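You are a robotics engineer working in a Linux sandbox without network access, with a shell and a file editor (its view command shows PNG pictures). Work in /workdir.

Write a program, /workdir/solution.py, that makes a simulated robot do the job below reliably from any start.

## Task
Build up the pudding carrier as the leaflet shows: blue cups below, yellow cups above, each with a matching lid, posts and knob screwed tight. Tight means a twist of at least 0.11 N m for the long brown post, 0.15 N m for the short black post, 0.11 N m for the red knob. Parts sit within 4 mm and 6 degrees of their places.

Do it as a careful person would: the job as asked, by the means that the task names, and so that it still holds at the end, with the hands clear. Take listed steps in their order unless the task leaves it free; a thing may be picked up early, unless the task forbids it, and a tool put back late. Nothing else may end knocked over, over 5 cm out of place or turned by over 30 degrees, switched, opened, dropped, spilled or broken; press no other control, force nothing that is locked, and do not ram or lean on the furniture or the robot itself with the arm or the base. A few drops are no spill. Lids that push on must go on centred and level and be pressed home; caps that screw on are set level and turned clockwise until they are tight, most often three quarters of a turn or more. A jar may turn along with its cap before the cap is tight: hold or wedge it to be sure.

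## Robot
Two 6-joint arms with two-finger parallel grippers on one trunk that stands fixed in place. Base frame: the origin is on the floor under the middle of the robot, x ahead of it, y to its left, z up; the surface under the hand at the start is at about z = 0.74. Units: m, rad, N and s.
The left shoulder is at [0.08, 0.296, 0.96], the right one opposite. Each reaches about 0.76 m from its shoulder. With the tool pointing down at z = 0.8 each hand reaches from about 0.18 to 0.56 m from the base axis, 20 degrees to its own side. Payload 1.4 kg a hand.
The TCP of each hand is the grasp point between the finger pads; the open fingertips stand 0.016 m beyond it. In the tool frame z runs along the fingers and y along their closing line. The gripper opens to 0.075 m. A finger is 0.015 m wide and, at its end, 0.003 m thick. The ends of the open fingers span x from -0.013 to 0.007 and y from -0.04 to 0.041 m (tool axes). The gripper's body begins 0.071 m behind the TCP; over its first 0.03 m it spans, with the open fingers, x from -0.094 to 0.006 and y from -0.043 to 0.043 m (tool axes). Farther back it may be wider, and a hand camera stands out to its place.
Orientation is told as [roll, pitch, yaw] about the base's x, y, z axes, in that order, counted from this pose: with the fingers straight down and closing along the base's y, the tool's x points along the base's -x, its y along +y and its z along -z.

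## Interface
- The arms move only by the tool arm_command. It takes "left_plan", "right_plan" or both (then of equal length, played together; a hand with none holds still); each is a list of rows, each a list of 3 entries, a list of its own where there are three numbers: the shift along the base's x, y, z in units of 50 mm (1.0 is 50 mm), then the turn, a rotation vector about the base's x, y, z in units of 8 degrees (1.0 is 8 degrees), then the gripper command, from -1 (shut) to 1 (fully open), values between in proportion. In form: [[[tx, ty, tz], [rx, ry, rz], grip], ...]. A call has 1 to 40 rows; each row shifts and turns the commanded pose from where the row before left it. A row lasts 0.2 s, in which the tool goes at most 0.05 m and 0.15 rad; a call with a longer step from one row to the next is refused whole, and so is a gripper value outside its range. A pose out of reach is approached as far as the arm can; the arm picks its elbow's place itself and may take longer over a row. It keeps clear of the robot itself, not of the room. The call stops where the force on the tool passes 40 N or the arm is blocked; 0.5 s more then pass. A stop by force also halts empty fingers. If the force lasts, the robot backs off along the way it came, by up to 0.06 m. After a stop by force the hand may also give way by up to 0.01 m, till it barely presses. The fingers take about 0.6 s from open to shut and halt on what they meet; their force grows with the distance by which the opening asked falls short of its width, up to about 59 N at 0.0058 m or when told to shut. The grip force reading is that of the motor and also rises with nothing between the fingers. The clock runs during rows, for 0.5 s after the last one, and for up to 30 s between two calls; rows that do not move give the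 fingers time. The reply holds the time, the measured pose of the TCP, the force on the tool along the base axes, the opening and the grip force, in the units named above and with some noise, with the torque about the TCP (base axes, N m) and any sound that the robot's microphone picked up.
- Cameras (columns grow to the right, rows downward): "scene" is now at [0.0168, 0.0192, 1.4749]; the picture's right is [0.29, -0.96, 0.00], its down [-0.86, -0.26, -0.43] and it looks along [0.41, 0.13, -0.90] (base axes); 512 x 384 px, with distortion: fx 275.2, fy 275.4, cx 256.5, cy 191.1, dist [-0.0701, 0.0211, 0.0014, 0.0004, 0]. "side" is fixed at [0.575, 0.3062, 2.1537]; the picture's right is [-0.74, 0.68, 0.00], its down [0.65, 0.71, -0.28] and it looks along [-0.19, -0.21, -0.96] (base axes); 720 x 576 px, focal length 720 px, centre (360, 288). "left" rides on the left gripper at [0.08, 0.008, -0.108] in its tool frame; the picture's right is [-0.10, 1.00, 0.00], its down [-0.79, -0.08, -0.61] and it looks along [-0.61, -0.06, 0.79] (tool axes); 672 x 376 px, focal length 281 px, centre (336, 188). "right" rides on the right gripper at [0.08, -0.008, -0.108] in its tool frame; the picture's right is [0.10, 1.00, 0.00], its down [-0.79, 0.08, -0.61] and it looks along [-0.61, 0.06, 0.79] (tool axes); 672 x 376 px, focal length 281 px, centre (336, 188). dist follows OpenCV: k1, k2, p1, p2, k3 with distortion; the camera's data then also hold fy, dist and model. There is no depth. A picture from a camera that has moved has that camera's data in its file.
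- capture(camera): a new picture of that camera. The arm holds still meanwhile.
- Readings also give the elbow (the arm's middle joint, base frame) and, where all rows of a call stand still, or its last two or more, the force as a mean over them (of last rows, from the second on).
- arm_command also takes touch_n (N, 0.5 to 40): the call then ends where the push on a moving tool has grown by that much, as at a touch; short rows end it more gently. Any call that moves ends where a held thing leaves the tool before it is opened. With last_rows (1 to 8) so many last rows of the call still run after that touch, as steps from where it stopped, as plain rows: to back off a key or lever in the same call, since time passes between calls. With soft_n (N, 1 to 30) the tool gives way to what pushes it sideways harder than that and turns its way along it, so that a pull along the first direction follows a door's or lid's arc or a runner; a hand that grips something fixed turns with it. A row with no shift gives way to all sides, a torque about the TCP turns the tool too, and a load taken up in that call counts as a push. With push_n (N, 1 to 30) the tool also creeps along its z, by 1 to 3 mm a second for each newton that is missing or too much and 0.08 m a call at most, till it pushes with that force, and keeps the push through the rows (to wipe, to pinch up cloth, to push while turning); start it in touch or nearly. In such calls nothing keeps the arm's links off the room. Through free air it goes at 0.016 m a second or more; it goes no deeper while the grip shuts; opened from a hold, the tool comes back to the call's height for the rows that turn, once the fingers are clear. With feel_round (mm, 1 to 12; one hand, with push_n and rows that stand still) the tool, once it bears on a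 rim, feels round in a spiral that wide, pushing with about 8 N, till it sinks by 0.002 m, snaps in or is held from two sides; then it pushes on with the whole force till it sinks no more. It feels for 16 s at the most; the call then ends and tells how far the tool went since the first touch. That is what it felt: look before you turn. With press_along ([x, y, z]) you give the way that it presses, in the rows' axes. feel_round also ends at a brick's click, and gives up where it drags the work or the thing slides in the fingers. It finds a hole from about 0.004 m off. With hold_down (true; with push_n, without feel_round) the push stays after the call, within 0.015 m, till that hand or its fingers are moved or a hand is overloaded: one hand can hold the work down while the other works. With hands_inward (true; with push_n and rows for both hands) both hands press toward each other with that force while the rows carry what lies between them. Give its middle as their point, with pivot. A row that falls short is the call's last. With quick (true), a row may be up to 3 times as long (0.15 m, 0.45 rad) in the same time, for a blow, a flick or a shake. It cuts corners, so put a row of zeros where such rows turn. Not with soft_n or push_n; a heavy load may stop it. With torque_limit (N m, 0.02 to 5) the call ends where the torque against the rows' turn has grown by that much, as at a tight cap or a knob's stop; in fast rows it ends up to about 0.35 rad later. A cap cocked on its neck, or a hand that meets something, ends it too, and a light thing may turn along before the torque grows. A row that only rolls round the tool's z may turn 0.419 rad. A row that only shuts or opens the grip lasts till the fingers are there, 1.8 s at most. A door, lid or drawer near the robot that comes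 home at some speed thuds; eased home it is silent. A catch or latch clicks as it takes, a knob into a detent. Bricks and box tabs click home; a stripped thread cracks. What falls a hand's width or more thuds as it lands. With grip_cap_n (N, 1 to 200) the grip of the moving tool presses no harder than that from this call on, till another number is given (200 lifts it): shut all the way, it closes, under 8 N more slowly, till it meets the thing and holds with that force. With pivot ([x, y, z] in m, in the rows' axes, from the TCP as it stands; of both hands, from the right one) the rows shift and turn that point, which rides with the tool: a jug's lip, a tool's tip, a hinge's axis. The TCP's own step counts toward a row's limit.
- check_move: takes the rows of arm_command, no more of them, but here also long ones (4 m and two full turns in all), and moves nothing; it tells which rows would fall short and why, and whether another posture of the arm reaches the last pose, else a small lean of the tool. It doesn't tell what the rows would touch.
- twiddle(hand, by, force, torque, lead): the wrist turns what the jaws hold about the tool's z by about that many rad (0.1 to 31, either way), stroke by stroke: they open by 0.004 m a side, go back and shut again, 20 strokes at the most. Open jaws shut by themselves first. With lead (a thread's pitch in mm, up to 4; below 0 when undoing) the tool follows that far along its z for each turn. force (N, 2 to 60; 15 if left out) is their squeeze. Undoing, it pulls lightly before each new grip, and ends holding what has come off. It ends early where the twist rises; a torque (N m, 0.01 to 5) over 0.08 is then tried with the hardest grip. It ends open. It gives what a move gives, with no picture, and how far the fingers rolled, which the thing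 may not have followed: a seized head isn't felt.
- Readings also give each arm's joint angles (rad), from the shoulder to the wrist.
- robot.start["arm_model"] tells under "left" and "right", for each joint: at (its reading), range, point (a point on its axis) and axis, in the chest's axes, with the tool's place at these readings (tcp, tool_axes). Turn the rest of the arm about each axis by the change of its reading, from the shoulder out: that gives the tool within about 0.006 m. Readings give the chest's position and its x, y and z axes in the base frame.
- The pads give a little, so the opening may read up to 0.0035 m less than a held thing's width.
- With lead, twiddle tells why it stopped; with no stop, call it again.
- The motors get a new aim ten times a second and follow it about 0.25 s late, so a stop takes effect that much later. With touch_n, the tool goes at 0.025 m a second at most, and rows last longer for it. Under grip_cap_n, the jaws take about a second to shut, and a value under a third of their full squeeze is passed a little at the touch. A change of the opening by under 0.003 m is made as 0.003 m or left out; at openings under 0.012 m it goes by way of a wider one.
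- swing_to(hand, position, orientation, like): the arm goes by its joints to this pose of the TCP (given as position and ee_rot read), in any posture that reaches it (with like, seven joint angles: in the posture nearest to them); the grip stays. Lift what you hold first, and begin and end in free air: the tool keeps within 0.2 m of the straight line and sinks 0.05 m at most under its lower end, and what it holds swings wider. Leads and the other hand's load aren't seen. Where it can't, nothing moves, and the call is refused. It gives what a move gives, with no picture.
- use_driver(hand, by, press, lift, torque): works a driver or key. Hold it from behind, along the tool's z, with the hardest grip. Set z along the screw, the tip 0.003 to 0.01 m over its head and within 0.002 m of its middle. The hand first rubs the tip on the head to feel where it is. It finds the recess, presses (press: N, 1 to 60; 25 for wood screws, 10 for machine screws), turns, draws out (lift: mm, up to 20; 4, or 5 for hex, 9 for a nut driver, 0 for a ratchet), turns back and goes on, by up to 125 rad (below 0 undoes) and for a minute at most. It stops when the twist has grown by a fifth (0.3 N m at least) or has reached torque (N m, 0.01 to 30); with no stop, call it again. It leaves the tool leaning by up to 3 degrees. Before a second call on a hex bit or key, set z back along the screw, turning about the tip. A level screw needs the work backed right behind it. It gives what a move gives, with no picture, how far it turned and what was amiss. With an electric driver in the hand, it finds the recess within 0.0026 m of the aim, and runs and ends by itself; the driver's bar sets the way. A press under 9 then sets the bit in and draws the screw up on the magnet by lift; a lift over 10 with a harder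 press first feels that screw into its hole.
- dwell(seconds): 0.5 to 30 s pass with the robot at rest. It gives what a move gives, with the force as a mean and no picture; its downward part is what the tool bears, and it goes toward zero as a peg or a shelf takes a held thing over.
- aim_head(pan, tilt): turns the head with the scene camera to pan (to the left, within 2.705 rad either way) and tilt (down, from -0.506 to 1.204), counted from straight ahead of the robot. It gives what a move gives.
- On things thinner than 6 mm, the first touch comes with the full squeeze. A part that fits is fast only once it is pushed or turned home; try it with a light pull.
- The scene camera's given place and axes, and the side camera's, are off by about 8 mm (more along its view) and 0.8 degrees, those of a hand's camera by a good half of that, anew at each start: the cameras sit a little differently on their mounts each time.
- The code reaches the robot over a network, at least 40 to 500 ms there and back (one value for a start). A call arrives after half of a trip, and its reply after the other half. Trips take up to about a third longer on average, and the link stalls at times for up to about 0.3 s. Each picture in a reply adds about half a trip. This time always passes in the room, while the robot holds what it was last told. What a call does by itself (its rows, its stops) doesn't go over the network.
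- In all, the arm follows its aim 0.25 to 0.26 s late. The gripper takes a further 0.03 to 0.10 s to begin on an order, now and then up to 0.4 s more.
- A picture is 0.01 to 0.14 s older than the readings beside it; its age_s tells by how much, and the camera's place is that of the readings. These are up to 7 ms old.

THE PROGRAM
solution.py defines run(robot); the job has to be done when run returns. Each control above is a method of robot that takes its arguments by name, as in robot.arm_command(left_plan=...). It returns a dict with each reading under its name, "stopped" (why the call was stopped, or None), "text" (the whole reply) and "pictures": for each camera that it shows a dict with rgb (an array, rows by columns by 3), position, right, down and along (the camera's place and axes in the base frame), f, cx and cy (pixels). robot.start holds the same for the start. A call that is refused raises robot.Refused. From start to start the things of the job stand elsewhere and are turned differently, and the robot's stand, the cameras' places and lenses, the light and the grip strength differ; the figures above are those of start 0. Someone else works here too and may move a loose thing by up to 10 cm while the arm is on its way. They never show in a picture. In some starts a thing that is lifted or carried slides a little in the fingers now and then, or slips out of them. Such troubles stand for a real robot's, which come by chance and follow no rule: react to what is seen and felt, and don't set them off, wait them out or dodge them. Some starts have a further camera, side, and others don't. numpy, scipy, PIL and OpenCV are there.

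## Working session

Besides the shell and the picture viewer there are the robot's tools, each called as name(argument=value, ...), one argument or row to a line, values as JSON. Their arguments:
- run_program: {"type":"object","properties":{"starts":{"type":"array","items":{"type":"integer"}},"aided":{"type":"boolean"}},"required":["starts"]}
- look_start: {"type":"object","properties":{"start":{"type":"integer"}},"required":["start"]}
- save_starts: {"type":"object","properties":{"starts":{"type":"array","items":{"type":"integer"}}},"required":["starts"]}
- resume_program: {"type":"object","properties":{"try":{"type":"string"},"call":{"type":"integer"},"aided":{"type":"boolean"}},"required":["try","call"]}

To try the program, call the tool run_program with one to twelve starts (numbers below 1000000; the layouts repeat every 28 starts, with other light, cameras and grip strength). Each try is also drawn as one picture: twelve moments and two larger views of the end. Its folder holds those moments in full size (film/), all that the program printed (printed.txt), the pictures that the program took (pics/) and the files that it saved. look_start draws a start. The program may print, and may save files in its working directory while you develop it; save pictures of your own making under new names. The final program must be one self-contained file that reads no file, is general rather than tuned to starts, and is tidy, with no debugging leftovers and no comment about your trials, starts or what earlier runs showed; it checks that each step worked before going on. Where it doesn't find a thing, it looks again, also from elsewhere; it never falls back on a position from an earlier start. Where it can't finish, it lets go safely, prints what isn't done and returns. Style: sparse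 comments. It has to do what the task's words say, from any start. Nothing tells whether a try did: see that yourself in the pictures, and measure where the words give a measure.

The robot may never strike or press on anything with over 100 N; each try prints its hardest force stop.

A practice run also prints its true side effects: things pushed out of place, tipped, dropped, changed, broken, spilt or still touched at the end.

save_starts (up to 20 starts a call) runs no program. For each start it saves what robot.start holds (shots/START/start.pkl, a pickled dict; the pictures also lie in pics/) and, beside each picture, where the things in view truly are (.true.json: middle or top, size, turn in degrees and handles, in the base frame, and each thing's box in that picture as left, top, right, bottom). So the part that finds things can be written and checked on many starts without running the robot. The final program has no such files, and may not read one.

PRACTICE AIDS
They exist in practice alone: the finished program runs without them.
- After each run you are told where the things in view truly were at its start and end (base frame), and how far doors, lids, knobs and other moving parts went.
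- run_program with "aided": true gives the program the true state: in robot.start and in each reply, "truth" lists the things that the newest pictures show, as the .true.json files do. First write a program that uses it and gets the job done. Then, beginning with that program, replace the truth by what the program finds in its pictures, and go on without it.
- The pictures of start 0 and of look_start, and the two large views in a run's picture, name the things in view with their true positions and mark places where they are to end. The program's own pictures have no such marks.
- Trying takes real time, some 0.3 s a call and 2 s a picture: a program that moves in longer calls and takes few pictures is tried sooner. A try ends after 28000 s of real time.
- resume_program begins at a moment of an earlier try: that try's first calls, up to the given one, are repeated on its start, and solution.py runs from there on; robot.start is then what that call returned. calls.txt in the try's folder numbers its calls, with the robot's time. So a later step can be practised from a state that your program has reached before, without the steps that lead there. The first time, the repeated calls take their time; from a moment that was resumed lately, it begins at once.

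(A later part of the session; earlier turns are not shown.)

```bash
cd /workdir && cat src/kin.py src/geo.py src/see0.py
```

```text
import numpy as np
import cv2
from scipy.spatial.transform import Rotation

SIDE = {"left": 1.0, "right": -1.0}
UP = np.array([0.0, 0.0, 1.0])
TOOL_DOWN = np.diag([-1.0, 1.0, -1.0])
SHOULDER_Z, SHOULDER_OUT = 0.96, 0.02
UPPER_ARM, FOREARM, ELBOW_BEND, WRIST = 0.264, 0.2522, 0.2402, 0.074
TCP_OFFSET = np.array([0.044, 0.0, 0.1663])
Q_LOW = np.array([-2.5, -1.536, 0.2402, -1.536, -1.536, -2.059])
Q_HIGH = np.array([2.5, 2.059, 3.054, 1.536, 1.536, 2.059])


def unit(v):
    v = np.asarray(v, float)
    return v / np.maximum(np.linalg.norm(v, axis=-1, keepdims=True), 1e-12)


def rot(axis, angle):
    angle = np.asarray(angle, float)
    c, s = np.cos(angle), np.sin(angle)
    i, j = (axis + 1) % 3, (axis + 2) % 3
    R = np.zeros(angle.shape + (3, 3))
    R[..., axis, axis] = 1
    R[..., i, i], R[..., j, j], R[..., j, i], R[..., i, j] = c, c, s, -s
    return R


def exp_rot(w):
    return cv2.Rodrigues(np.asarray(w, float))[0]


def log_rot(R):
    return Rotation.from_matrix(R).as_rotvec()


def pose(R=None, p=(0, 0, 0)):
    R = np.eye(3) if R is None else np.asarray(R)
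    T = np.zeros(R.shape[:-2] + (4, 4))
    T[..., :3, :3], T[..., :3, 3], T[..., 3, 3] = R, p, 1
    return T


def inv(T):
    R = np.swapaxes(T[..., :3, :3], -1, -2)
    return pose(R, -np.einsum("...ij,...j->...i", R, T[..., :3, 3]))


def apply(T, X):
    return np.asarray(X) @ np.swapaxes(T[..., :3, :3], -1, -2) + (T[..., None, :3, 3] if T.ndim > 2 else T[:3, 3])


def shifted(T, d):
    T = T.copy()
    T[..., :3, 3] += d
    return T


def chain(hand, q):
    """Joint points, joint axes and tool pose for joint angles q (..., 6)."""
    q = np.asarray(q, float)
    Z = rot(2, q[..., 0])
    out, across = Z[..., 0], Z[..., 1]

    def link(angle):
        return np.sin(angle)[..., None] * out + np.cos(angle)[..., None] * UP

    pitch = q[..., 1] + q[..., 2] + q[..., 3]
    root = np.array([0.06, 0.3 * SIDE[hand], SHOULDER_Z]) + 0 * out
    shoulder = root + SHOULDER_OUT * out
    elbow = shoulder + UPPER_ARM * link(q[..., 1])
    wrist = elbow + FOREARM * link(q[..., 1] + q[..., 2] - ELBOW_BEND)
    cross = wrist + WRIST * link(pitch)
    A = Z @ rot(1, pitch - np.pi)
    B = A @ rot(0, q[..., 4])
    R = B @ rot(2, q[..., 5]) @ TOOL_DOWN
    points = np.stack([root, shoulder, elbow, wrist, cross, cross], -2)
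    axes = np.stack([Z[..., 2], across, across, across, A[..., 0], B[..., 2]], -2)
    return points, axes, pose(R, cross + R @ TCP_OFFSET)


def fk(hand, q):
    return chain(hand, q)[2]


def jacobian(hand, q):
    points, axes, T = chain(hand, q)
    return np.swapaxes(np.concatenate([np.cross(axes, T[..., None, :3, 3] - points), axes], -1), -1, -2)


def ik(hand, T):
    """Joint angles for tool poses T and the least room (rad) to a joint limit; below 0 is out of reach."""
    R = T[..., :3, :3]
    cross = T[..., :3, 3] - R @ TCP_OFFSET - np.array([0.06, 0.3 * SIDE[hand], SHOULDER_Z])
    q1 = np.arctan2(cross[..., 1], cross[..., 0])
    M = rot(2, -q1) @ R @ TOOL_DOWN
    q5 = -np.arcsin(np.clip(M[..., 1, 2], -1, 1))
    pitch = np.arctan2(M[..., 0, 2], M[..., 2, 2]) + np.pi
    q6 = np.arctan2(M[..., 1, 0], M[..., 1, 1])
    r = np.hypot(cross[..., 0], cross[..., 1]) - SHOULDER_OUT - WRIST * np.sin(pitch)
    z = cross[..., 2] - WRIST * np.cos(pitch)
    c = (r * r + z * z - UPPER_ARM ** 2 - FOREARM ** 2) / (2 * UPPER_ARM * FOREARM)
    bend = np.arccos(np.clip(c, -1, 1))
    q2 = np.arctan2(r, z) - np.arctan2(FOREARM * np.sin(bend), UPPER_ARM + FOREARM * np.cos(bend))
    q = np.stack([q1, q2, bend + ELBOW_BEND, pitch - q2 - bend - ELBOW_BEND, q5, q6], -1)
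    room = np.minimum(q - Q_LOW, Q_HIGH - q).min(-1) - np.maximum(c - 1, 0)
    return q, room


def read_pose(reply, hand):
    R = Rotation.from_euler("xyz", reply[hand + "_ee_rot"]).as_matrix() @ TOOL_DOWN
    return pose(R, reply[hand + "_position"])


def read_joints(reply, hand):
    a, s = reply[hand + "_joint angles"], SIDE[hand]
    return np.array([-s * a[0], a[1], a[3], a[4], s * (a[5] - np.pi / 2), s * a[6]])


def tool_pose(p, yaw=0.0, tilt=0.0):
    """Fingers level; tilt above 0 points them toward the heading yaw, with the camera underneath."""
    return pose(rot(2, yaw) @ rot(1, -np.asarray(tilt, float)) @ TOOL_DOWN, p)
from kin import *

NOTHING, BLUE, YELLOW, WHITE, PUDDING, BROWN, BLACK, RED, STEEL = range(9)


class Shape:
    """Turned bodies, each a centre and a profile of (r, z, paint) in mm that runs from below outward and up."""

    def __init__(self, *bodies):
        rows, self.corners = [], []
        for (x, y), profile in bodies:
            first = len(rows)
            for a, b in zip(profile, profile[1:]):
                rows.append([x, y, a[0], a[1], b[0], b[1], a[2]])
            self.corners += [(i - 1 if i > first else i, i, 0) for i in range(first, len(rows)) if rows[i][2] > 0]
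            if rows[-1][4] > 0:
                self.corners.append((len(rows) - 1, len(rows) - 1, 1))
        rows = np.array(rows, float)
        self.centre, self.a, self.b = rows[:, :2] / 1000, rows[:, 2:4] / 1000, rows[:, 4:6] / 1000
        self.paint = rows[:, 6].astype(int)
        self.normal = unit((self.b - self.a)[:, ::-1] * [1, -1])
        self.low, self.high = min(self.a[:, 1].min(), self.b[:, 1].min()), max(self.a[:, 1].max(), self.b[:, 1].max())
        self.radius = (np.linalg.norm(self.centre, axis=1) + np.maximum(self.a[:, 0], self.b[:, 0])).max()
        self.middle = np.array([0, 0, (self.low + self.high) / 2])
        self.reach = np.hypot(self.radius, (self.high - self.low) / 2)

    def cast(self, eye, rays):
        """Depth and paint of the first hit of each ray, in the shape's own frame."""
        ox, oy = (eye[:2] - self.centre).T
        dx, dy, dz = rays[:, :1], rays[:, 1:2], rays[:, 2:]
        nr, nz = self.normal.T
        k0 = nr * self.a[:, 0] + nz * (self.a[:, 1] - eye[2])
        k1 = -nz * dz
        A = nr ** 2 * (dx * dx + dy * dy) - k1 * k1
        B = nr ** 2 * (ox * dx + oy * dy) - k0 * k1
        C = nr ** 2 * (ox * ox + oy * oy) - k0 * k0
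        with np.errstate(all="ignore"):
            t = np.where(nr == 0, -k0 / k1, (-B - np.sign(nr) * np.sqrt(B * B - A * C)) / A)
            r, z = np.hypot(ox + t * dx, oy + t * dy) - self.a[:, 0], eye[2] + t * dz - self.a[:, 1]
            run = self.b - self.a
            along = (r * run[:, 0] + z * run[:, 1]) / (run ** 2).sum(1)
            t = np.where((t > 0) & (along >= 0) & (along <= 1) & (np.abs(r * nr + z * nz) < 1e-5), t, np.inf)
        first = t.argmin(1)
        depth = t[np.arange(len(t)), first]
        return depth, np.where(np.isfinite(depth), self.paint[first], NOTHING)

    def contours(self, eye, step):
        """Points and tangents on the outline and on the borders between paints, as seen from eye."""
        e = eye[:2] - self.centre
        rho, toward = np.linalg.norm(e, axis=1) + 1e-9, np.arctan2(e[:, 1], e[:, 0])
        nr, nz = self.normal.T
        lean = nz * (eye[2] - self.a[:, 1]) - nr * self.a[:, 0]
        out = []
        for i, j, end in self.corners:
            r, z = (self.b if end else self.a)[j]
            n = int(np.clip(2 * np.pi * r / step, 12, 150))
            t = np.arange(n) * 2 * np.pi / n
            near, far = (nr[k] * rho[k] * np.cos(t) + lean[k] > 0 for k in (i, j))
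            keep = near | far if i == j or self.paint[i] != self.paint[j] else near != far
            t = t[keep] + toward[j]
            c, s = np.cos(t), np.sin(t)
            out.append(np.c_[self.centre[j, 0] + r * c, self.centre[j, 1] + r * s, z + 0 * c, -s, c, 0 * c, j + 0.9999 * end + 0 * c, 0 * c])
        for j in np.flatnonzero(np.abs(lean) < np.abs(nr) * rho):
            run = self.b[j] - self.a[j]
            n = int(np.linalg.norm(run) / step + 0.7)
            along = (np.arange(n) + 0.5) / max(n, 1)
            r, z = (self.a[j] + along[:, None] * run).T
            for side in (-1, 1):
                t = toward[j] + side * np.arccos(-lean[j] / (nr[j] * rho[j]))
                c, s = np.cos(t), np.sin(t)
                tangent = np.tile(unit([run[0] * c, run[0] * s, run[1]]), (n, 1))
                out.append(np.c_[self.centre[j, 0] + r * c, self.centre[j, 1] + r * s, z, tangent, j + along, 1 + 0 * r])
        out = np.concatenate(out)
        return out[:, :3], out[:, 3:6], out[:, 6], out[:, 7] > 0


class Lens:
    def __init__(self, picture):
        self.f = np.array([picture["f"], picture.get("fy", picture["f"])])
        self.c = np.array([picture["cx"], picture["cy"]]) - 0.5
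        self.dist = np.array(picture.get("dist", np.zeros(5)), float)
        self.size = np.array(picture["rgb"].shape[1::-1])

    def warp(self, p):
        k1, k2, p1, p2, k3 = self.dist
        x, y = p[..., 0], p[..., 1]
        r2 = x * x + y * y
        s = 1 + r2 * (k1 + r2 * (k2 + r2 * k3))
        return np.stack([x * s + 2 * p1 * x * y + p2 * (r2 + 2 * x * x), y * s + p1 * (r2 + 2 * y * y) + 2 * p2 * x * y], -1)

    def pixels(self, X):
        p = X[..., :2] / np.maximum(X[..., 2:], 1e-3)
        return (self.warp(p) if self.dist.any() else p) * self.f + self.c

    def rays(self, uv):
        p = seen = (np.asarray(uv, float) - self.c) / self.f
        for _ in range(6 if self.dist.any() else 0):
            p = p + seen - self.warp(p)
        return np.concatenate([p, np.ones_like(p[..., :1])], -1)

    def inside(self, uv, margin=3):
        return ((uv >= margin) & (uv <= self.size - 1 - margin)).all(-1)


def given_camera(picture):
    U, _, V = np.linalg.svd(np.c_[picture["right"], picture["down"], picture["along"]])
    return pose(U @ V, picture["position"])


def cast_all(items, rays):
    """Depth, paint and owner along camera rays; items are (shape, pose in the camera's frame)."""
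    depth, paint, owner = np.full(len(rays), np.inf), np.zeros(len(rays), int), np.full(len(rays), -1)
    directions = unit(rays)
    for k, (shape, T) in enumerate(items):
        middle = apply(T, shape.middle)
        ahead = directions @ middle
        near = np.flatnonzero((middle @ middle - ahead ** 2 < shape.reach ** 2) & (ahead > 0))
        if len(near):
            d, p = shape.cast(-T[:3, :3].T @ T[:3, 3], rays[near] @ T[:3, :3])
            nearer = d < depth[near]
            near = near[nearer]
            depth[near], paint[near], owner[near] = d[nearer], p[nearer], k
    return depth, paint, owner


def sample(image, uv):
    uv = np.asarray(uv, np.float32)
    flat = uv.reshape(-1, uv.shape[-2], 2) if uv.ndim > 2 else uv[None]
    out = cv2.remap(image, flat[..., 0], flat[..., 1], cv2.INTER_LINEAR, borderMode=cv2.BORDER_REPLICATE)
    return out.reshape(uv.shape[:-1] + image.shape[2:])
from geo import *

def soft(x): return 1/(1+np.exp(-np.clip(x,-30,30)))
def paints(rgb):
    l=np.log(cv2.GaussianBlur(rgb.astype(np.float32),(0,0),.5)+8)
    a=l[...,0]-l[...,1]; b=l[...,1]-l[...,2]; v=l.max(2)
    P=np.zeros(rgb.shape[:2]+(9,),np.float32)
    P[...,BLUE]=soft(-(a+b+.1)/.07)
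    P[...,YELLOW]=soft((b-.72)/.07)*soft((.3+.25*b-a)/.04)
    P[...,RED]=soft((a-.55)/.06)*soft((.42*a-b)/.04)
    P[...,BROWN]=soft((a-.55)/.04)*soft((b-.42*a)/.04)*soft((a-.3-.25*b)/.04)
    P[...,WHITE]=soft((.45-a-b)/.05)*(1-P[...,BLUE])*soft((v-4.5)/.1)
    P[...,PUDDING]=soft((.75-a-b)/.07)*(1-P[...,BLUE])*soft((v-4.1)/.1)
    P[...,BLACK]=soft((.4-a-b)/.07)*(1-P[...,BLUE])*soft((4.15-v)/.1)
    P[...,STEEL]=soft((.4-a-b)/.07)*(1-P[...,BLUE])*soft((v-4.15)/.1)
    return P

class View:
    def __init__(s,picture,mask=None):
        s.lens=Lens(picture); s.rgb=picture['rgb'].astype(np.float32); s.P=paints(picture['rgb'])
        s.planes=[np.ascontiguousarray(s.P[...,i]) for i in range(9)]
        s.hidden=np.zeros(s.rgb.shape[:2],np.float32) if mask is None else mask.astype(np.float32)
    def edges(s,items,k,gap=3.):
        shape,T=items[k]; z=apply(T,shape.middle)[2]
        X,D,tag,limb=shape.contours(inv(T)[:3,3],gap*max(z,.08)/s.lens.f[0])
        C=apply(T,X); uv=s.lens.pixels(C); t=s.lens.pixels(C+1e-4*D@T[:3,:3].T)-uv
        n=unit(t)[:,::-1]*[1,-1]; w=np.minimum(1,np.linalg.norm(t,axis=1)*C[:,2]/(1e-4*s.lens.f[0]))
        ok=(C[:,2]>.03)&s.lens.inside(uv)
        if not ok.any(): return None
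        ok&=sample(s.hidden,uv)<.1
        X,C,uv,n,w,tag,limb=[a[ok] for a in(X,C,uv,n,w,tag,limb)]
        if len(X)==0: return None
        side=np.concatenate([uv-.6*n,uv+.6*n])
        d,p,o=[a.reshape(2,-1) for a in cast_all(items,s.lens.rays(side))]
        ok=(p[0]!=p[1])&(d.min(0)>C[:,2]-.004)&((o==k)&(d<C[:,2]+.008)).any(0)
        return dict(X=X[ok],uv=uv[ok],n=n[ok],w=w[ok],p=p[:,ok],tag=tag[ok],limb=limb[ok])
    def search(s,e,L):
        st=np.arange(-L-3,L+3.1,.5); pts=e['uv'][:,None]+st[None,:,None]*e['n'][:,None]
        f=np.zeros(pts.shape[:2],np.float32)
        for m in np.unique(e['p']):
            if m==NOTHING: continue
            sg=(e['p'][0]==m).astype(np.float32)-(e['p'][1]==m); i=sg!=0
            f[i]+=sg[i,None]*sample(s.planes[m],pts[i])
        g=cv2.filter2D(f,-1,np.array([[1,1,1,0,-1,-1,-1]],np.float32)/3)
        g*=sample(s.hidden,pts)<.1
        best=(g*np.exp(-.5*(st/(L+.5))**2)*(np.abs(st)<=L)).argmax(1); r=np.arange(len(g)); score=g[r,best]
        fine=np.arange(-2.5,2.6,.5); at=st[best]
        for _ in range(2):
            I=sample(s.rgb,e['uv'][:,None]+(at[:,None]+fine)[...,None]*e['n'][:,None])
            c=I[:,8]-I[:,2]; G=np.maximum(np.einsum('nsc,nc->ns',I[:,2:]-I[:,:-2],unit(c)),0)**2*np.exp(-.5*(fine[1:-1]/1.3)**2)
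            at=at+(G@fine[1:-1])/(G.sum(1)+1e-6)
        con=np.linalg.norm(c,axis=1)
        e['at']=e['uv']+at[:,None]*e['n']; e['q']=np.clip((score-.15)/.3,0,1)*np.clip(con/25,0,1); e['off']=at
        return e
    def jac(s,e,T):
        C=apply(T,e['X']); res=((e['at']-s.lens.pixels(C))*e['n']).sum(1)
        g=e['n']*s.lens.f/C[:,2:]; g=np.c_[g,-(g*C[:,:2]).sum(1)/C[:,2]]@T[:3,:3]
        return np.c_[g,np.cross(e['X'],g)],res
def step(T,d): return T@pose(exp_rot(d[3:]),d[:3])
def diff(A,B):
    D=inv(A)@B; return np.r_[D[:3,3],log_rot(D[:3,:3])]
def fit(v,shape,T,sig,Ls=(10,6,3,2,2),others=()):
    T0=T; Pi=np.diag(1/np.array(sig)**2)
    for L in Ls:
        e=v.edges([(shape,T),*others],0)
        if e is None or len(e['X'])<10: return None
        v.search(e,L)
        for it in range(3):
            J,r=v.jac(e,T); w=e['q']*e['w']/(1+(r/(.25*L+.2))**2)**2/(.5*(1+L/3))**2
            H=J.T@(w[:,None]*J)
            T=step(T,np.linalg.solve(H+Pi,J.T@(w*r)-Pi@diff(T0,T)))
    J,r=v.jac(e,T); e['r']=r; good=(e['q']>.3)&(np.abs(r)<1)
    return T,H,e,good.mean(),good.sum()
def slide(v,shape,T,R=60):
    lens=v.lens; X,_,_,_=shape.contours(inv(T)[:3,3],.004); uv=lens.pixels(apply(T,X))
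    lo=np.maximum(uv.min(0)-5,-R).astype(int); hi=np.minimum(uv.max(0)+5,lens.size+R).astype(int)
    if (hi<=lo+4).any(): return T
    g=np.stack(np.meshgrid(np.arange(lo[0],hi[0],2),np.arange(lo[1],hi[1],2)),-1).reshape(-1,2)
    _,p,_=cast_all([(shape,T)],lens.rays(g)); p=p.reshape(len(np.arange(lo[1],hi[1],2)),-1)
    S=0
    for m in np.unique(p):
        if m==NOTHING: continue
        im=cv2.copyMakeBorder((v.planes[m]-.3)*(1-v.hidden),2*R,2*R,2*R,2*R,0)[lo[1]+R:hi[1]+3*R:2,lo[0]+R:hi[0]+3*R:2]
        S=S+cv2.matchTemplate(im,cv2.GaussianBlur((p==m).astype(np.float32),(0,0),1.5),cv2.TM_CCORR)*(3 if m!=WHITE else 1)
    y,x=np.unravel_index(S.argmax(),S.shape); c=apply(T,shape.middle)
    a=unit(c); b=unit(lens.rays(lens.pixels(c)+[2*x-R,2*y-R]))
    return pose(exp_rot(np.cross(a,b)))@T
def draw(v,es,s=1):
    im=cv2.resize(v.rgb[...,::-1].astype(np.uint8),None,fx=s,fy=s,interpolation=cv2.INTER_CUBIC)
    for e in es:
        for u,q,r in zip(e['uv'],e['q'],e.get('r',e['off'])):
            c=(0,255,0) if q>.3 and abs(r)<1 else (0,0,255) if q>.3 else (255,0,255)
            x,y=np.round((u+.5)*s-.5).astype(int); im[max(y,0):y+2,max(x,0):x+2]=c
    return im
```

View /workdir/start0/pics/000_scene.png

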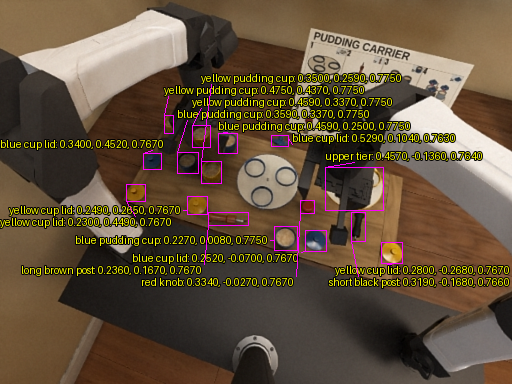

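```bash
cd /workdir && for f in solution.py src/devlog.py src/exp0.py lib0.py mont.py crop.py t_v2.py t_v3.py t_shapefit.py t_shapes.py t_cal3h.py t_hand.py tools_dump2.py; do echo "#### $f"; cat $f; done
```

```text
#### solution.py
import sys; sys.path.insert(0,'/workdir/src')
from devlog import *
from exp0 import *
def look(X,dist,yaw,tilt,ang=.36):
    T=tool_pose([0,0,0],yaw,tilt)
    T[:3,3]=np.array(X)-T[:3,:3]@(np.array([.08,0,-.108])+dist*np.array([-np.sin(ang),0,np.cos(ang)]))
    return T
def run(robot):
    robot=Logged(robot); S=Simple(robot); rng=np.random.default_rng(1)
    def go(h,T,cap=True):
        q,room=ik(h,T)
        if room<0: print('unreach',h,T[:3,3],q); return
        P=np.array(S.jline(h,T)); X=apply(P,np.array([[0,0,.016],[.095,0,-.108],[-.1,0,-.07]]))
        print(h,T[:3,3].round(3),'low',X[...,2].min(0).round(3))
        if X[...,2].min()<.812: print('too low'); return
        S.play(h,list(P))
        if cap: robot.capture(camera=h)
    go('left',tool_pose([.28,.42,.97]),0)
    H=np.array([.36,-.12,.90])
    go('right',tool_pose(H,0,0),0)
    go('left',look(H+[0,0,.03],.26,-1.45,1.0))
    go('left',look(H+[0,0,.13],.36,-1.45,1.2))
    for yaw in (np.pi/2,-np.pi/2+.3,.8):
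        go('right',tool_pose(H,yaw,0),0); robot.capture(camera='left'); robot.capture(camera='scene'); robot.capture(camera='side')
    go('right',tool_pose(H,np.pi/2,0),0)
    go('left',look(H+[0,0,.03],.30,-1.45,1.0))
    S.g['right']=-1; S.play('right',[],5); robot.capture(camera='left')
    go('right',tool_pose(H,0,0),0); robot.capture(camera='left')
    S.g['right']=1
    go('right',tool_pose([.28,-.42,.97]),0)
    go('left',tool_pose([.35,.2,.95]),0)
    for X,ys in (([.334,-.027,.767],(-1.2,-1.6)),([.236,.167,.767],(-1.5,-2.4,-.3)),([.249,.265,.767],(-1.5,-.5)),([.459,.25,.775],(0,-.8,.6)),([.40,.10,.765],(0,-.8,-1.5)),([.252,-.07,.767],(-1.3,))):
        for y in ys:
            for t,d in ((.1,.2),(.5,.25),(.75,.28)): go('left',look(X,d,y,t,.45))
    go('left',tool_pose([.28,.42,.97]),0)
    for X,ys in (([.319,-.168,.766],(.3,1.5,2.2)),([.457,-.136,.764],(0,.5,1.2)),([.334,-.027,.767],(.8,1.4)),([.236,.167,.767],(1.3,))):
        for y in ys:
            for t,d in ((.1,.2),(.5,.25),(.75,.28)): go('right',look(X,d,y,t,.45))
    go('right',tool_pose([.45,-.05,.9],.5,.5),0)
    robot.note('fine')
    for j in range(6):
        for sg in (1,-1):
            for k in range(8):
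                q=ik('right',S.cmd['right'])[0]; q[j]+=sg*(.005 if j in(1,2) else .003)
                S.play('right',[fk('right',q)],0)
#### src/devlog.py
import pickle, time, cv2, numpy as np
class Logged:
    def __init__(s, robot):
        s.r=robot; s.start=robot.start; s.Refused=robot.Refused; s.f=open('log.pkl','wb'); s.n=0
        s.put('start',{},robot.start)
    def put(s,name,kw,rep):
        d=dict(rep)
        d['pictures']={c:{**p,'rgb':cv2.imencode('.png',p['rgb'])[1]} for c,p in rep.get('pictures',{}).items()}
        pickle.dump((name,kw,d),s.f); s.f.flush()
    def note(s,tag,**kw):
        pickle.dump(('note:'+tag,kw,{}),s.f); s.f.flush()
    def __getattr__(s,name):
        def f(**kw):
            s.n+=1
            rep=getattr(s.r,name)(**kw); s.put(name,kw,rep); return rep
        return f
def readlog(path):
    if not path.endswith('.pkl'): path+='/log.pkl'
    out=[]
    with open(path,'rb') as f:
        while True:
            try: out.append(pickle.load(f))
            except EOFError: break
    return out
def pic(p):
    return {**p,'rgb':cv2.imdecode(p['rgb'],1)} if p['rgb'].ndim<3 else p
#### src/exp0.py
from kin import *
class Simple:
    def __init__(s,robot):
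        s.robot=robot; s.r=robot.start; s.cmd={h:read_pose(s.r,h) for h in SIDE}; s.g={h:1.0 for h in SIDE}
    def rows(s,h,path):
        rows=[];T=s.cmd[h]
        for B in path:
            d=B[:3,3]-T[:3,3];w=log_rot(B[:3,:3]@T[:3,:3].T)
            rows.append([list(d/.05),list(np.degrees(w)/8),s.g[h]]);T=B
        s.cmd[h]=T
        return rows
    def line(s,h,B,v=.04,w=.13):
        A=s.cmd[h];d=B[:3,3]-A[:3,3];r=log_rot(B[:3,:3]@A[:3,:3].T)
        n=int(max(np.linalg.norm(d)/v,np.linalg.norm(r)/w))+1
        return [pose(exp_rot(r*t)@A[:3,:3],A[:3,3]+d*t) for t in np.arange(1,n+1)/n]
    def jline(s,h,B):
        a=ik(h,s.cmd[h])[0];b=ik(h,B)[0]
        for n in range(1,41):
            P=fk(h,a+(b-a)*np.arange(n+1)[:,None]/n)
            if np.linalg.norm(np.diff(P[:,:3,3],axis=0),axis=1).max()<.045 and np.linalg.norm(log_rot(P[1:,:3,:3]@P[:-1,:3,:3].transpose(0,2,1)),axis=1).max()<.14: break
        return list(P[1:])
    def play(s,h,path,still=2,**kw):
        rows=s.rows(h,path)+[[[0,0,0],[0,0,0],s.g[h]]]*still
        while rows:
            s.r=s.robot.arm_command(**{h+'_plan':rows[:40]},**kw); rows=rows[40:]
        s.robot.note('cmd',hand=h,T=s.cmd[h].copy())
        if s.r['stopped']: print('STOP',s.r['stopped'])
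        return s.r
#### lib0.py
import json,glob,pickle,numpy as np,cv2
def load(s):
    d=pickle.load(open(f'shots/{s}/start.pkl','rb'))
    th={}
    for f in glob.glob(f'shots/{s}/pics/*.true.json'):
        for t in json.load(open(f))['things']:
            th[(t['name'],tuple(t['centre']))]=t
    return d,list(th.values())
def proj(p,X):
    X=np.atleast_2d(X)-p['position']
    x=X@p['right'];y=X@p['down'];z=X@p['along']
    x=x/z;y=y/z
    if 'dist' in p:
        k1,k2,p1,p2,k3=p['dist'];r2=x*x+y*y;s=1+k1*r2+k2*r2*r2+k3*r2**3
        x,y=x*s+2*p1*x*y+p2*(r2+2*x*x),y*s+p1*(r2+2*y*y)+2*p2*x*y
    return np.c_[p['f']*x+p['cx'],p.get('fy',p['f'])*y+p['cy']]
def ortho(p,z=0.76,x0=0.1,x1=0.8,y0=-0.55,y1=0.55,res=0.002):
    xs=np.arange(x1,x0,-res);ys=np.arange(y1,y0,-res)
    X,Y=np.meshgrid(xs,ys,indexing='ij')
    uv=proj(p,np.c_[X.ravel(),Y.ravel(),np.full(X.size,z)]).reshape(*X.shape,2).astype(np.float32)
    return cv2.remap(p['rgb'][...,::-1],uv[...,0],uv[...,1],cv2.INTER_CUBIC)
#### mont.py
import cv2,numpy as np,sys,glob
def mont(files,out,cols=2,scale=1.0,flip=True):
    ims=[]
    for f in files:
        im=cv2.imread(f) if isinstance(f,str) else f
        if flip and im.shape[1]==672: im=im[::-1,::-1].copy()
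        im=cv2.resize(im,None,fx=scale,fy=scale,interpolation=cv2.INTER_CUBIC if scale>1 else cv2.INTER_AREA)
        if isinstance(f,str): cv2.putText(im,f.split('/')[-1][:-4],(5,18),0,.55,(0,255,255),1)
        ims.append(im)
    H=max(i.shape[0] for i in ims);W=max(i.shape[1] for i in ims)
    ims=[cv2.copyMakeBorder(i,0,H-i.shape[0],0,W-i.shape[1],0) for i in ims]
    while len(ims)%cols: ims.append(ims[0]*0)
    cv2.imwrite(out,np.vstack([np.hstack(ims[i:i+cols]) for i in range(0,len(ims),cols)]))
if __name__=='__main__':
    mont(sys.argv[4:],sys.argv[1],int(sys.argv[2]),float(sys.argv[3]))
#### crop.py
import cv2,numpy as np
from mont import mont
def crop(f,x0,y0,w,h,s,gain=1.0):
    im=cv2.imread(f) if isinstance(f,str) else f
    if im.shape[1]==672: im=im[::-1,::-1]
    return np.clip(cv2.resize(im[y0:y0+h,x0:x0+w],None,fx=s,fy=s,interpolation=cv2.INTER_CUBIC)*gain,0,255).astype(np.uint8)
#### t_v2.py
from t_shapes import *
from see0 import *
from devlog import *
from mont import mont
import time
def caps_of(run):
    L=readlog(run); out=[]; last=L[0][2]; cmd={}
    for n,kw,r in L:
        if 'time_s' in r: last=r
        if n=='note:cmd': cmd[kw['hand']]=kw['T']
        if n=='capture': out.append(dict(cam=kw['camera'],pic=r['pictures'][kw['camera']],rep=last,truth=r.get('truth'),cmd=cmd.get(kw['camera'])))
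    return out
def masks(caps):
    M={}
    for h in SIDE:
        ims=[pic(c['pic'])['rgb'].max(2) for c in caps if c['cam']==h and c['rep'][h+'_grip_width']>.07][:40]
        if ims: M[h]=cv2.dilate(cv2.morphologyEx((np.percentile(ims,85,axis=0)<85).astype(np.uint8),cv2.MORPH_CLOSE,np.ones((9,9))),np.ones((7,7)))
    return M
if __name__=='__main__':
  S=plate(BLUE); OUT={}
  for run,b in (('runs/006_start0',(.395,.105)),('runs/006_start2',(.51,-.04))):
    caps=caps_of(run); M=masks(caps); W=pose(None,[*b,.754]); ims=[]; res=[]
    for i,c in enumerate(caps):
        if c['cam']=='scene' or c['rep'][c['cam']+'_grip_width']<.07: continue
        p=pic(c['pic']); v=View(p,M[c['cam']]); T=inv(given_camera(p))@W; t=time.time()
        T=slide(v,S,T); o=fit(v,S,T,[.02]*3+[.1]*3,(12,10,6,4,3,2,2))
        if o is None: continue
        res.append((i,o[0],o[3],o[4]))
        if i%12==1: ims.append(draw(v,[o[2]])); print(i,o[3],o[4],time.time()-t)
    OUT[run]=res
    if run[-1]=='0': mont(ims[:6],'v/a.png',2,1.05)
  pickle.dump(OUT,open('v/basefits.pkl','wb'))
#### t_v3.py
from t_shapefit import *
def plate2(col,Rd,Rw,t,zt,rc,ro,ri,h):
    b=[((0,0),[(0,zt-t,col),(Rd,zt-t,col),(Rd,zt,col),(Rw,zt,WHITE),(0,zt,WHITE)])]
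    for a in (180,60,-60):
        b.append(((rc*np.cos(np.radians(a)),rc*np.sin(np.radians(a))),[(ro,zt,col),(ro,zt+h,col),(ri,zt+h,col),(ri,zt,col)]))
    return Shape(*b)
if __name__=='__main__':
  par=dict(col=BLUE,Rd=88,Rw=86.3,t=3,zt=8,rc=53.5,ro=30.2,ri=26.3,h=6); OUT={}
  for run,b,tp in (('runs/006_start0',(.395,.105),(.457,-.136,-91)),('runs/006_start2',(.51,-.04),(.589,-.258,13))):
    caps=caps_of(run); M=masks(caps); W=pose(None,[*b,.754]); obs=[]; S=plate2(**par)
    for i,c in enumerate(caps):
        if c['cam']=='scene' or c['rep'][c['cam']+'_grip_width']<.07: continue
        p=pic(c['pic']); v=View(p,M[c['cam']]); T=inv(given_camera(p))@W
        T=slide(v,S,T); o=fit(v,S,T,[.02]*3+[.1]*3,(12,10,6,4,3,2,2))
        if o and o[3]>.6: obs.append([v,o[0],(),i])
    shapefit(plate2,par,['Rw','t','rc','ro','ri','h'],obs,4)
    OUT[run]=[(o[3],o[1]) for o in obs]
    # tier
    par2=dict(par,col=YELLOW,zt=3); S=plate2(**par2); tob=[]
    for v,T,_,i in obs:
        best=None
        for y in (0,60):
            Tt=T@inv(W)@pose(rot(2,np.radians(tp[2]+90+y)),[*tp[:2],.754])
            if not v.lens.inside(v.lens.pixels(Tt[:3,3]),20) or Tt[2,3]<.1: break
            o=fit(v,S,slide(v,S,Tt,30),[.01]*3+[.05]*3,(10,6,4,3,2,2))
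            if o and o[3]>.55 and o[4]>120 and (best is None or o[3]>best[3]): best=o;by=y
        if best: tob.append([v,best[0],()])
    print(by); shapefit(plate2,par2,['Rw','t','rc','ro','ri','h'],tob,4)
  pickle.dump(OUT,open('v/basefits.pkl','wb'))
#### t_shapefit.py
from t_v2 import *
def moved(S,S2,e):
    j=e['tag'].astype(int); a=(e['tag']-j)[:,None]
    u=unit(e['X'][:,:2]-S.centre[j]); rz=S2.a[j]*(1-a)+S2.b[j]*a
    return np.c_[S2.centre[j]+u*rz[:,:1],rz[:,1]]
def shapefit(make,par,free,obs,iters=5,sig=None,Ls=(3,2),prior=3.):
    # obs: list of [view,T,others]
    p0=dict(par)
    for it in range(iters):
        S=make(**par); Ss=[make(**{**par,k:par[k]+.01}) for k in free]
        A=np.eye(len(free))/prior**2; b=np.array([p0[k]-par[k] for k in free])/prior**2; fr=[]; rr=[]
        for ob in obs:
            v,T,oth=ob[:3]; sg=sig or [.01]*3+[.1]*3
            o=fit(v,S,T,sg,Ls,oth)
            if o is None: continue
            T,H,e,f,n=o; ob[1]=T; fr.append(f); J,r=v.jac(e,T)
            w=e['q']*e['w']/(1+(r/(1.5 if it<2 else .7))**2)**2/.25; rr.append(r[(e['q']>.5)&(abs(r)<1.5)])
            K=np.stack([((moved(S,s2,e)-e['X'])*J[:,:3]).sum(1)/.01 for s2 in Ss],1)
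            Hi=np.linalg.inv(J.T@(w[:,None]*J)+np.diag(1/np.array(sg)**2)); C=K.T@(w[:,None]*J)
            A+=K.T@(w[:,None]*K)-C@Hi@C.T; b+=K.T@(w*r)-C@Hi@(J.T@(w*r))
        d=np.clip(np.linalg.solve(A,b),-.7,.7)
        for k,x in zip(free,d): par[k]+=x
    sd=np.sqrt(np.diag(np.linalg.inv(A)))
    print(len(fr),'inl %.2f rms %.2f'%(np.mean(fr),np.concatenate(rr).std()),', '.join('%s=%.2f(%.2f)'%(k,par[k],s) for k,s in zip(free,sd)))
    return par
if __name__=='__main__':
    F=pickle.load(open('v/basefits.pkl','rb'))
    for run in F:
        caps=caps_of(run); M=masks(caps)
        obs=[[View(pic(caps[i]['pic']),M[caps[i]['cam']]),T,(),i] for i,T,f,n in F[run] if f>.4][::2]
        par=dict(col=BLUE,Rd=88,Rw=86.5,t=8,rc=54,ro=29,ri=26.5,h=5)
        shapefit(plate,par,['Rw','t','rc','ro','ri','h'],obs,8)
#### t_shapes.py
import sys; sys.path.insert(0,'src')
from geo import *
def plate(col,Rd=88,Rw=86.5,t=8,rc=54,ro=29,ri=26.5,h=5,centre=None,foot=None):
    b=[((0,0),[(0,0,col),(Rd,0,col),(Rd,t,col),(Rw,t,WHITE),(0,t,WHITE)])]
    for a in (180,60,-60):
        b.append(((rc*np.cos(np.radians(a)),rc*np.sin(np.radians(a))),[(ro,t,col),(ro,t+h,col),(ri,t+h,col),(ri,t,col)]))
    return Shape(*b)
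#### t_cal3h.py
from t_v3 import *
def grav(h,q):
    P,A,T=chain(h,q)
    coms=[(P[1]+P[2])/2,(P[2]+P[3])/2,(P[3]+P[4])/2,P[4]+.06*T[:3,2]]; m=[1.4,1.0,.5,.9]; first=[1,2,3,5]
    return np.array([sum(mi*np.cross(c-P[j],[0,0,-9.81])@A[j] for c,mi,f in zip(coms,m,first) if f>=j) for j in range(6)])
blocks=dict(off=[.03]*6,g=[1e-5,.003,.003,.01,.01,.01],bl=[.002]*6,mount=[.004]*3+[.008]*3,root=[.008]*3+[.01]*3,len=[.002]*3,e=[.003]*6)
def tool(h,X,q,sg=0,e=0):
    root=pose(None,[.06,.3*SIDE[h],.96]); f=dict(off=1,g=grav(h,q),bl=sg,e=e*100)
    P,A,T=chain(h,q+sum(X[k]*f[k] for k in X if k in f))
    if 'len' in X: T[:3,3]+=X['len']@unit(np.diff(P[1:5],axis=0))
    return step(root,X['root'])@inv(root)@T
def calib(run,h,rows,use):
    Mn=np.mean([inv(r['R'])@r['C'] for r in rows],0); U,_,V=np.linalg.svd(Mn[:3,:3]); Mn[:3,:3]=U@V
    for r in rows:
        r['qi']=ik(h,r['C']@inv(Mn))[0]
        r['L']=np.linalg.cholesky(np.linalg.inv(np.linalg.inv(r['H']/4)+np.diag([.0003]*3+[.002]*3)**2)).T
    W=pose(None,[.392,.098,.762] if run[-1]=='0' else [.527,-.002,.762])
    sig=np.concatenate([blocks[k] for k in use]); split=lambda x:dict(zip(use,np.split(x*sig,np.cumsum([len(blocks[k]) for k in use]))))
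    def res(x):
        X=split(x)
        return np.r_[np.concatenate([r['L']@diff(r['T'],inv(step(tool(h,X,r['qi'],r['sg'],r['qc']-r['q'])@Mn,X['mount']))@W) for r in rows]),x]
    x=np.zeros(len(sig))
    for it in range(4):
        r=res(x); J=np.stack([(res(x+1e-3*e)-r)/1e-3 for e in np.eye(len(x))],1); w=1/np.sqrt(1+(r/2)**2) if it>1 else 1+0*r; w[-len(x):]=1
        x-=np.linalg.solve(J.T@(w[:,None]*J),J.T@(w*r))
    return split(x),Mn
#### t_hand.py
from t_cal3h import *
CAL=pickle.load(open('v/CAL.pkl','rb')); caps=caps_of('runs/007_start0')
def poses(c,h):
    X,Mn=CAL['runs/006_start0',h]; T=tool(h,X,ik(h,read_pose(c['rep'],h))[0]); return T,step(T@Mn,X['mount'])
def rect(c,ax,const,lo,hi,z0,z1,s=3.2):
    p=pic(c['pic']); T=inv(poses(c,'left')[1])@poses(c,'right')[0]
    a,z=np.meshgrid(np.arange(lo,hi,1/s),np.arange(z0,z1,1/s)); X=np.zeros(a.shape+(3,)); X[...,ax]=a; X[...,1-ax]=const; X[...,2]=z
    im=sample((255*(p['rgb'][...,::-1]/255.)**.45).astype(np.uint8),Lens(p).pixels(apply(T,X.reshape(-1,3)/1000)).reshape(a.shape+(2,))).copy()
    for v in range(lo,hi,10):
        for w in range(z0,z1,10): cv2.circle(im,(int((v-lo)*s),int((w-z0)*s)),1,(0,255,255) if v%50 and w%50 else (0,0,255),-1)
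        if v%20==0: cv2.putText(im,str(v),(int((v-lo)*s)-8,12),0,.35,(0,255,0))
    for w in range(z0,z1,20): cv2.putText(im,str(w),(0,int((w-z0)*s)+4),0,.35,(0,255,0))
    print('eye in tool',inv(T)[:3,3]); return im
if __name__=='__main__':
    L=[c for c in caps if c['cam']=='left']
    mont([rect(L[7],0,0,-120,110,-200,30),rect(L[1],0,0,-120,110,-280,-50),rect(L[5],1,-5,-110,110,-150,30),rect(L[6],1,-5,-110,110,-150,30)],'v/a.png',2,1,False)
#### tools_dump2.py
import json,glob,pickle,sys,os
ab={'blue cup lid':'bl','yellow cup lid':'yl','blue pudding cup':'BC','yellow pudding cup':'YC','long brown post':'LONG','short black post':'SHORT','red knob':'knob','upper tier':'tier'}
for s in range(32):
    d=pickle.load(open(f'shots/{s}/start.pkl','rb'))
    th={}
    for f in glob.glob(f'shots/{s}/pics/*.true.json'):
        for t in json.load(open(f))['things']:
            th[(t['name'],tuple(t.get('centre',t.get('top'))))]=t
    out=[]
    for k in sorted(th):
        t=th[k]; c=k[1]
        import math
        r=min(math.hypot(c[0]-.06,c[1]-.3),math.hypot(c[0]-.06,c[1]+.3))
        if t['tilt']>3 or r>0.6 or ab.get(k[0],k[0]) in('LONG','SHORT','tier','knob'): out.append(f"{ab.get(k[0],k[0])}({c[0]:.2f},{c[1]:.2f},{c[2]:.3f})t{t['tilt']}"+(f"R{r:.2f}" if r>.6 else ''))
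    print(s,len(th),'side' in d['pictures'],' '.join(out))
```

```bash
cd /workdir && python3 tools_dump2.py | cut -c1-260 | head -60; ls runs/007_start0 runs/007_start0/pics | head -80
```

```text
0 16 True bl(0.53,0.10,0.763)t40 LONG(0.24,0.17,0.767)t90 knob(0.33,-0.03,0.767)t0 SHORT(0.32,-0.17,0.766)t92 tier(0.46,-0.14,0.764)t0
1 16 True BC(0.67,0.03,0.775)t0R0.66 LONG(0.69,0.12,0.753)t90R0.65 knob(0.43,-0.25,0.767)t0 SHORT(0.35,0.11,0.766)t93 tier(0.58,-0.19,0.764)t0 YC(0.66,0.45,0.769)t28R0.62 YC(0.69,0.24,0.769)t26R0.63
2 16 True bl(0.50,0.39,0.762)t32 BC(0.71,0.03,0.767)t88R0.71 LONG(0.39,0.06,0.806)t0 knob(0.37,-0.09,0.767)t0 SHORT(0.41,-0.03,0.766)t93 tier(0.59,-0.26,0.764)t0 yl(0.34,0.32,0.762)t35
3 16 True BC(0.69,0.11,0.769)t27R0.66 LONG(0.32,-0.28,0.753)t91 knob(0.66,-0.11,0.767)t0R0.63 SHORT(0.34,-0.18,0.760)t112 tier(0.57,-0.40,0.764)t0 YC(0.33,0.23,0.770)t31 YC(0.69,-0.03,0.769)t28R0.68
4 16 True bl(0.29,0.14,0.762)t33 bl(0.29,-0.26,0.763)t40 bl(0.48,0.34,0.762)t33 LONG(0.65,-0.06,0.757)t102R0.63 knob(0.34,-0.11,0.767)t0 SHORT(0.28,0.19,0.758)t106 tier(0.52,-0.28,0.764)t0 YC(0.58,0.37,0.767)t88
5 16 True LONG(0.32,0.06,0.753)t90 knob(0.38,-0.08,0.767)t0 SHORT(0.69,0.08,0.758)t106R0.67 tier(0.57,-0.23,0.764)t0
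6 16 True LONG(0.27,0.18,0.757)t103 knob(0.36,0.12,0.767)t0 SHORT(0.60,-0.04,0.766)t93 tier(0.52,-0.18,0.764)t0 YC(0.66,0.11,0.767)t79R0.63
7 16 True LONG(0.33,0.09,0.767)t90 knob(0.60,0.06,0.767)t0 SHORT(0.34,0.01,0.766)t93 tier(0.53,-0.22,0.764)t0
8 16 True LONG(0.61,-0.01,0.767)t91R0.62 knob(0.30,-0.19,0.767)t0 SHORT(0.34,-0.13,0.766)t93 tier(0.52,-0.39,0.764)t0 yl(0.29,-0.44,0.762)t32
9 16 True LONG(0.33,-0.09,0.767)t84 knob(0.30,-0.16,0.767)t0 SHORT(0.36,-0.15,0.766)t93 tier(0.53,-0.41,0.764)t0 yl(0.29,0.27,0.762)t34 YC(0.64,0.23,0.769)t26
10 16 True LONG(0.40,-0.13,0.767)t91 knob(0.18,-0.15,0.756)t63 SHORT(0.21,-0.05,0.766)t93 tier(0.42,-0.29,0.764)t0 yl(0.19,0.33,0.762)t37
11 16 True LONG(0.21,0.10,0.753)t90 knob(0.29,-0.07,0.767)t0 SHORT(0.32,0.21,0.766)t93 tier(0.49,-0.33,0.764)t0 yl(0.24,0.27,0.762)t34 yl(0.27,0.39,0.763)t41
12 16 True LONG(0.56,-0.10,0.766)t91 knob(0.30,-0.10,0.767)t0 SHORT(0.26,-0.43,0.766)t93 tier(0.45,-0.40,0.764)t0
13 16 True LONG(0.67,0.07,0.767)t75R0.65 knob(0.49,-0.20,0.767)t0 SHORT(0.61,-0.21,0.766)t92 tier(0.57,-0.35,0.764)t0
14 16 True LONG(0.34,0.11,0.806)t0 knob(0.35,-0.40,0.753)t180 SHORT(0.34,0.05,0.792)t0 tier(0.52,-0.18,0.764)t0 yl(0.46,-0.34,0.763)t40 YC(0.64,0.38,0.769)t26
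15 16 True LONG(0.58,0.23,0.764)t78 knob(0.28,-0.05,0.767)t0 SHORT(0.29,0.05,0.792)t0 tier(0.47,-0.18,0.764)t0 yl(0.24,-0.26,0.763)t41
16 16 True BC(0.66,0.06,0.767)t79R0.64 LONG(0.31,-0.03,0.767)t90 knob(0.32,-0.14,0.767)t0 SHORT(0.61,-0.15,0.764)t80 tier(0.52,-0.32,0.764)t0 yl(0.29,0.23,0.763)t39 yl(0.31,0.34,0.762)t37 YC(0.61,0.35,0.769)t27 YC(0.64,0.17,0.768)t26
17 16 True bl(0.58,0.43,0.762)t35 BC(0.59,0.13,0.769)t27 LONG(0.37,-0.07,0.767)t91 knob(0.29,-0.01,0.767)t0 SHORT(0.29,0.12,0.766)t93 tier(0.46,-0.20,0.764)t0 YC(0.50,0.47,0.767)t90
18 16 True BC(0.64,0.12,0.769)t27R0.60 BC(0.64,0.39,0.768)t25 LONG(0.33,0.12,0.767)t90 knob(0.34,-0.01,0.767)t0 SHORT(0.35,-0.19,0.766)t93 tier(0.52,-0.18,0.764)t0 YC(0.55,0.45,0.769)t26
19 16 True LONG(0.34,-0.10,0.767)t91 knob(0.28,-0.17,0.756)t63 SHORT(0.47,0.11,0.766)t93 tier(0.53,-0.36,0.764)t0 yl(0.36,0.34,0.762)t35 YC(0.66,0.21,0.767)t79R0.61
20 16 True BC(0.61,0.05,0.775)t0R0.60 LONG(0.34,-0.00,0.767)t90 knob(0.50,-0.22,0.767)t0 SHORT(0.28,-0.35,0.758)t107 tier(0.52,-0.37,0.764)t0 YC(0.60,0.30,0.769)t26
21 16 True LONG(0.33,0.14,0.767)t88 knob(0.30,0.02,0.767)t0 SHORT(0.61,0.14,0.764)t80 tier(0.54,-0.21,0.764)t0 YC(0.64,0.42,0.769)t26
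22 16 True LONG(0.46,-0.32,0.767)t90 knob(0.40,-0.18,0.767)t0 SHORT(0.49,0.02,0.766)t92 tier(0.57,-0.34,0.764)t0 yl(0.39,0.29,0.762)t35 yl(0.41,-0.49,0.762)t32 YC(0.69,0.23,0.769)t29R0.63 YC(0.71,-0.05,0.767)t88R0.70
23 16 True LONG(0.21,0.19,0.753)t90 knob(0.30,-0.46,0.756)t63 SHORT(0.55,0.07,0.765)t84 tier(0.46,-0.25,0.764)t0
24 16 True bl(0.44,0.44,0.762)t33 BC(0.64,0.11,0.769)t28R0.61 LONG(0.39,0.19,0.767)t91 knob(0.34,-0.01,0.767)t0 SHORT(0.36,0.09,0.766)t93 tier(0.52,-0.18,0.764)t0 YC(0.60,0.45,0.769)t28
25 16 True BC(0.24,-0.40,0.769)t28 BC(0.56,0.01,0.767)t88 LONG(0.23,0.09,0.767)t90 knob(0.20,-0.05,0.767)t0 SHORT(0.24,0.00,0.792)t0 tier(0.43,-0.22,0.764)t0 yl(0.37,-0.39,0.762)t36 YC(0.18,-0.13,0.769)t26
26 16 True BC(0.32,-0.35,0.769)t28 LONG(0.34,-0.06,0.767)t90 knob(0.32,0.05,0.767)t0 SHORT(0.29,0.12,0.759)t109 tier(0.52,-0.17,0.764)t0 yl(0.47,-0.34,0.762)t37 YC(0.64,0.09,0.769)t27R0.61
27 16 True BC(0.59,-0.01,0.769)t27R0.60 LONG(0.40,0.15,0.767)t91 knob(0.29,-0.08,0.767)t0 SHORT(0.29,0.00,0.792)t0 tier(0.47,-0.23,0.764)t0 YC(0.58,0.21,0.769)t31
28 16 True bl(0.53,0.10,0.763)t40 LONG(0.24,0.17,0.767)t90 knob(0.33,-0.03,0.767)t0 SHORT(0.32,-0.17,0.766)t92 tier(0.46,-0.14,0.764)t0
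29 16 True BC(0.67,0.03,0.775)t0R0.66 LONG(0.69,0.12,0.753)t90R0.65 knob(0.43,-0.25,0.767)t0 SHORT(0.35,0.11,0.766)t93 tier(0.58,-0.19,0.764)t0 YC(0.66,0.45,0.769)t28R0.62 YC(0.69,0.24,0.769)t26R0.63
30 16 True bl(0.50,0.39,0.762)t32 BC(0.71,0.03,0.767)t88R0.71 LONG(0.39,0.06,0.806)t0 knob(0.37,-0.09,0.767)t0 SHORT(0.41,-0.03,0.766)t93 tier(0.59,-0.26,0.764)t0 yl(0.34,0.32,0.762)t35
31 16 True BC(0.69,0.11,0.769)t27R0.66 LONG(0.32,-0.28,0.753)t91 knob(0.66,-0.11,0.767)t0R0.63 SHORT(0.34,-0.18,0.760)t112 tier(0.57,-0.40,0.764)t0 YC(0.33,0.23,0.770)t31 YC(0.69,-0.03,0.769)t28R0.68
runs/007_start0:
calls.txt
film
film.png
log.pkl
pics
printed.txt
solution.py

runs/007_start0/pics:
000_left.json
000_left.png
000_right.json
000_right.png
000_scene.json
000_scene.png
000_side.json
000_side.png
005_left.json
005_left.png
007_left.json
007_left.png
010_left.json
010_left.png
011_scene.json
011_scene.png
012_side.json
012_side.png
015_left.json
015_left.png
016_scene.json
016_scene.png
017_side.json
017_side.png
019_left.json
019_left.png
020_scene.json
020_scene.png
021_side.json
021_side.png
024_left.json
024_left.png
027_left.json
027_left.png
029_left.json
029_left.png
035_left.json
035_left.png
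037_left.json
037_left.png
039_left.json
039_left.png
042_left.json
042_left.png
044_left.json
044_left.png
046_left.json
046_left.png
049_left.json
049_left.png
051_left.json
051_left.png
053_left.json
053_left.png
056_left.json
056_left.png
058_left.json
058_left.png
060_left.json
060_left.png
062_left.json
062_left.png
064_left.json
064_left.png
066_left.json
066_left.png
069_left.json
069_left.png
071_left.json
071_left.png
```

```bash
cd /workdir && ls runs/007_start0/pics/*.png | wc -l; python3 mont.py v/a.png 4 0.55 $(ls runs/007_start0/pics/*_left.png runs/007_start0/pics/*_right.png | sort | tail -n 54 | awk 'NR%2==1' | head -28)
```

```text
80
```

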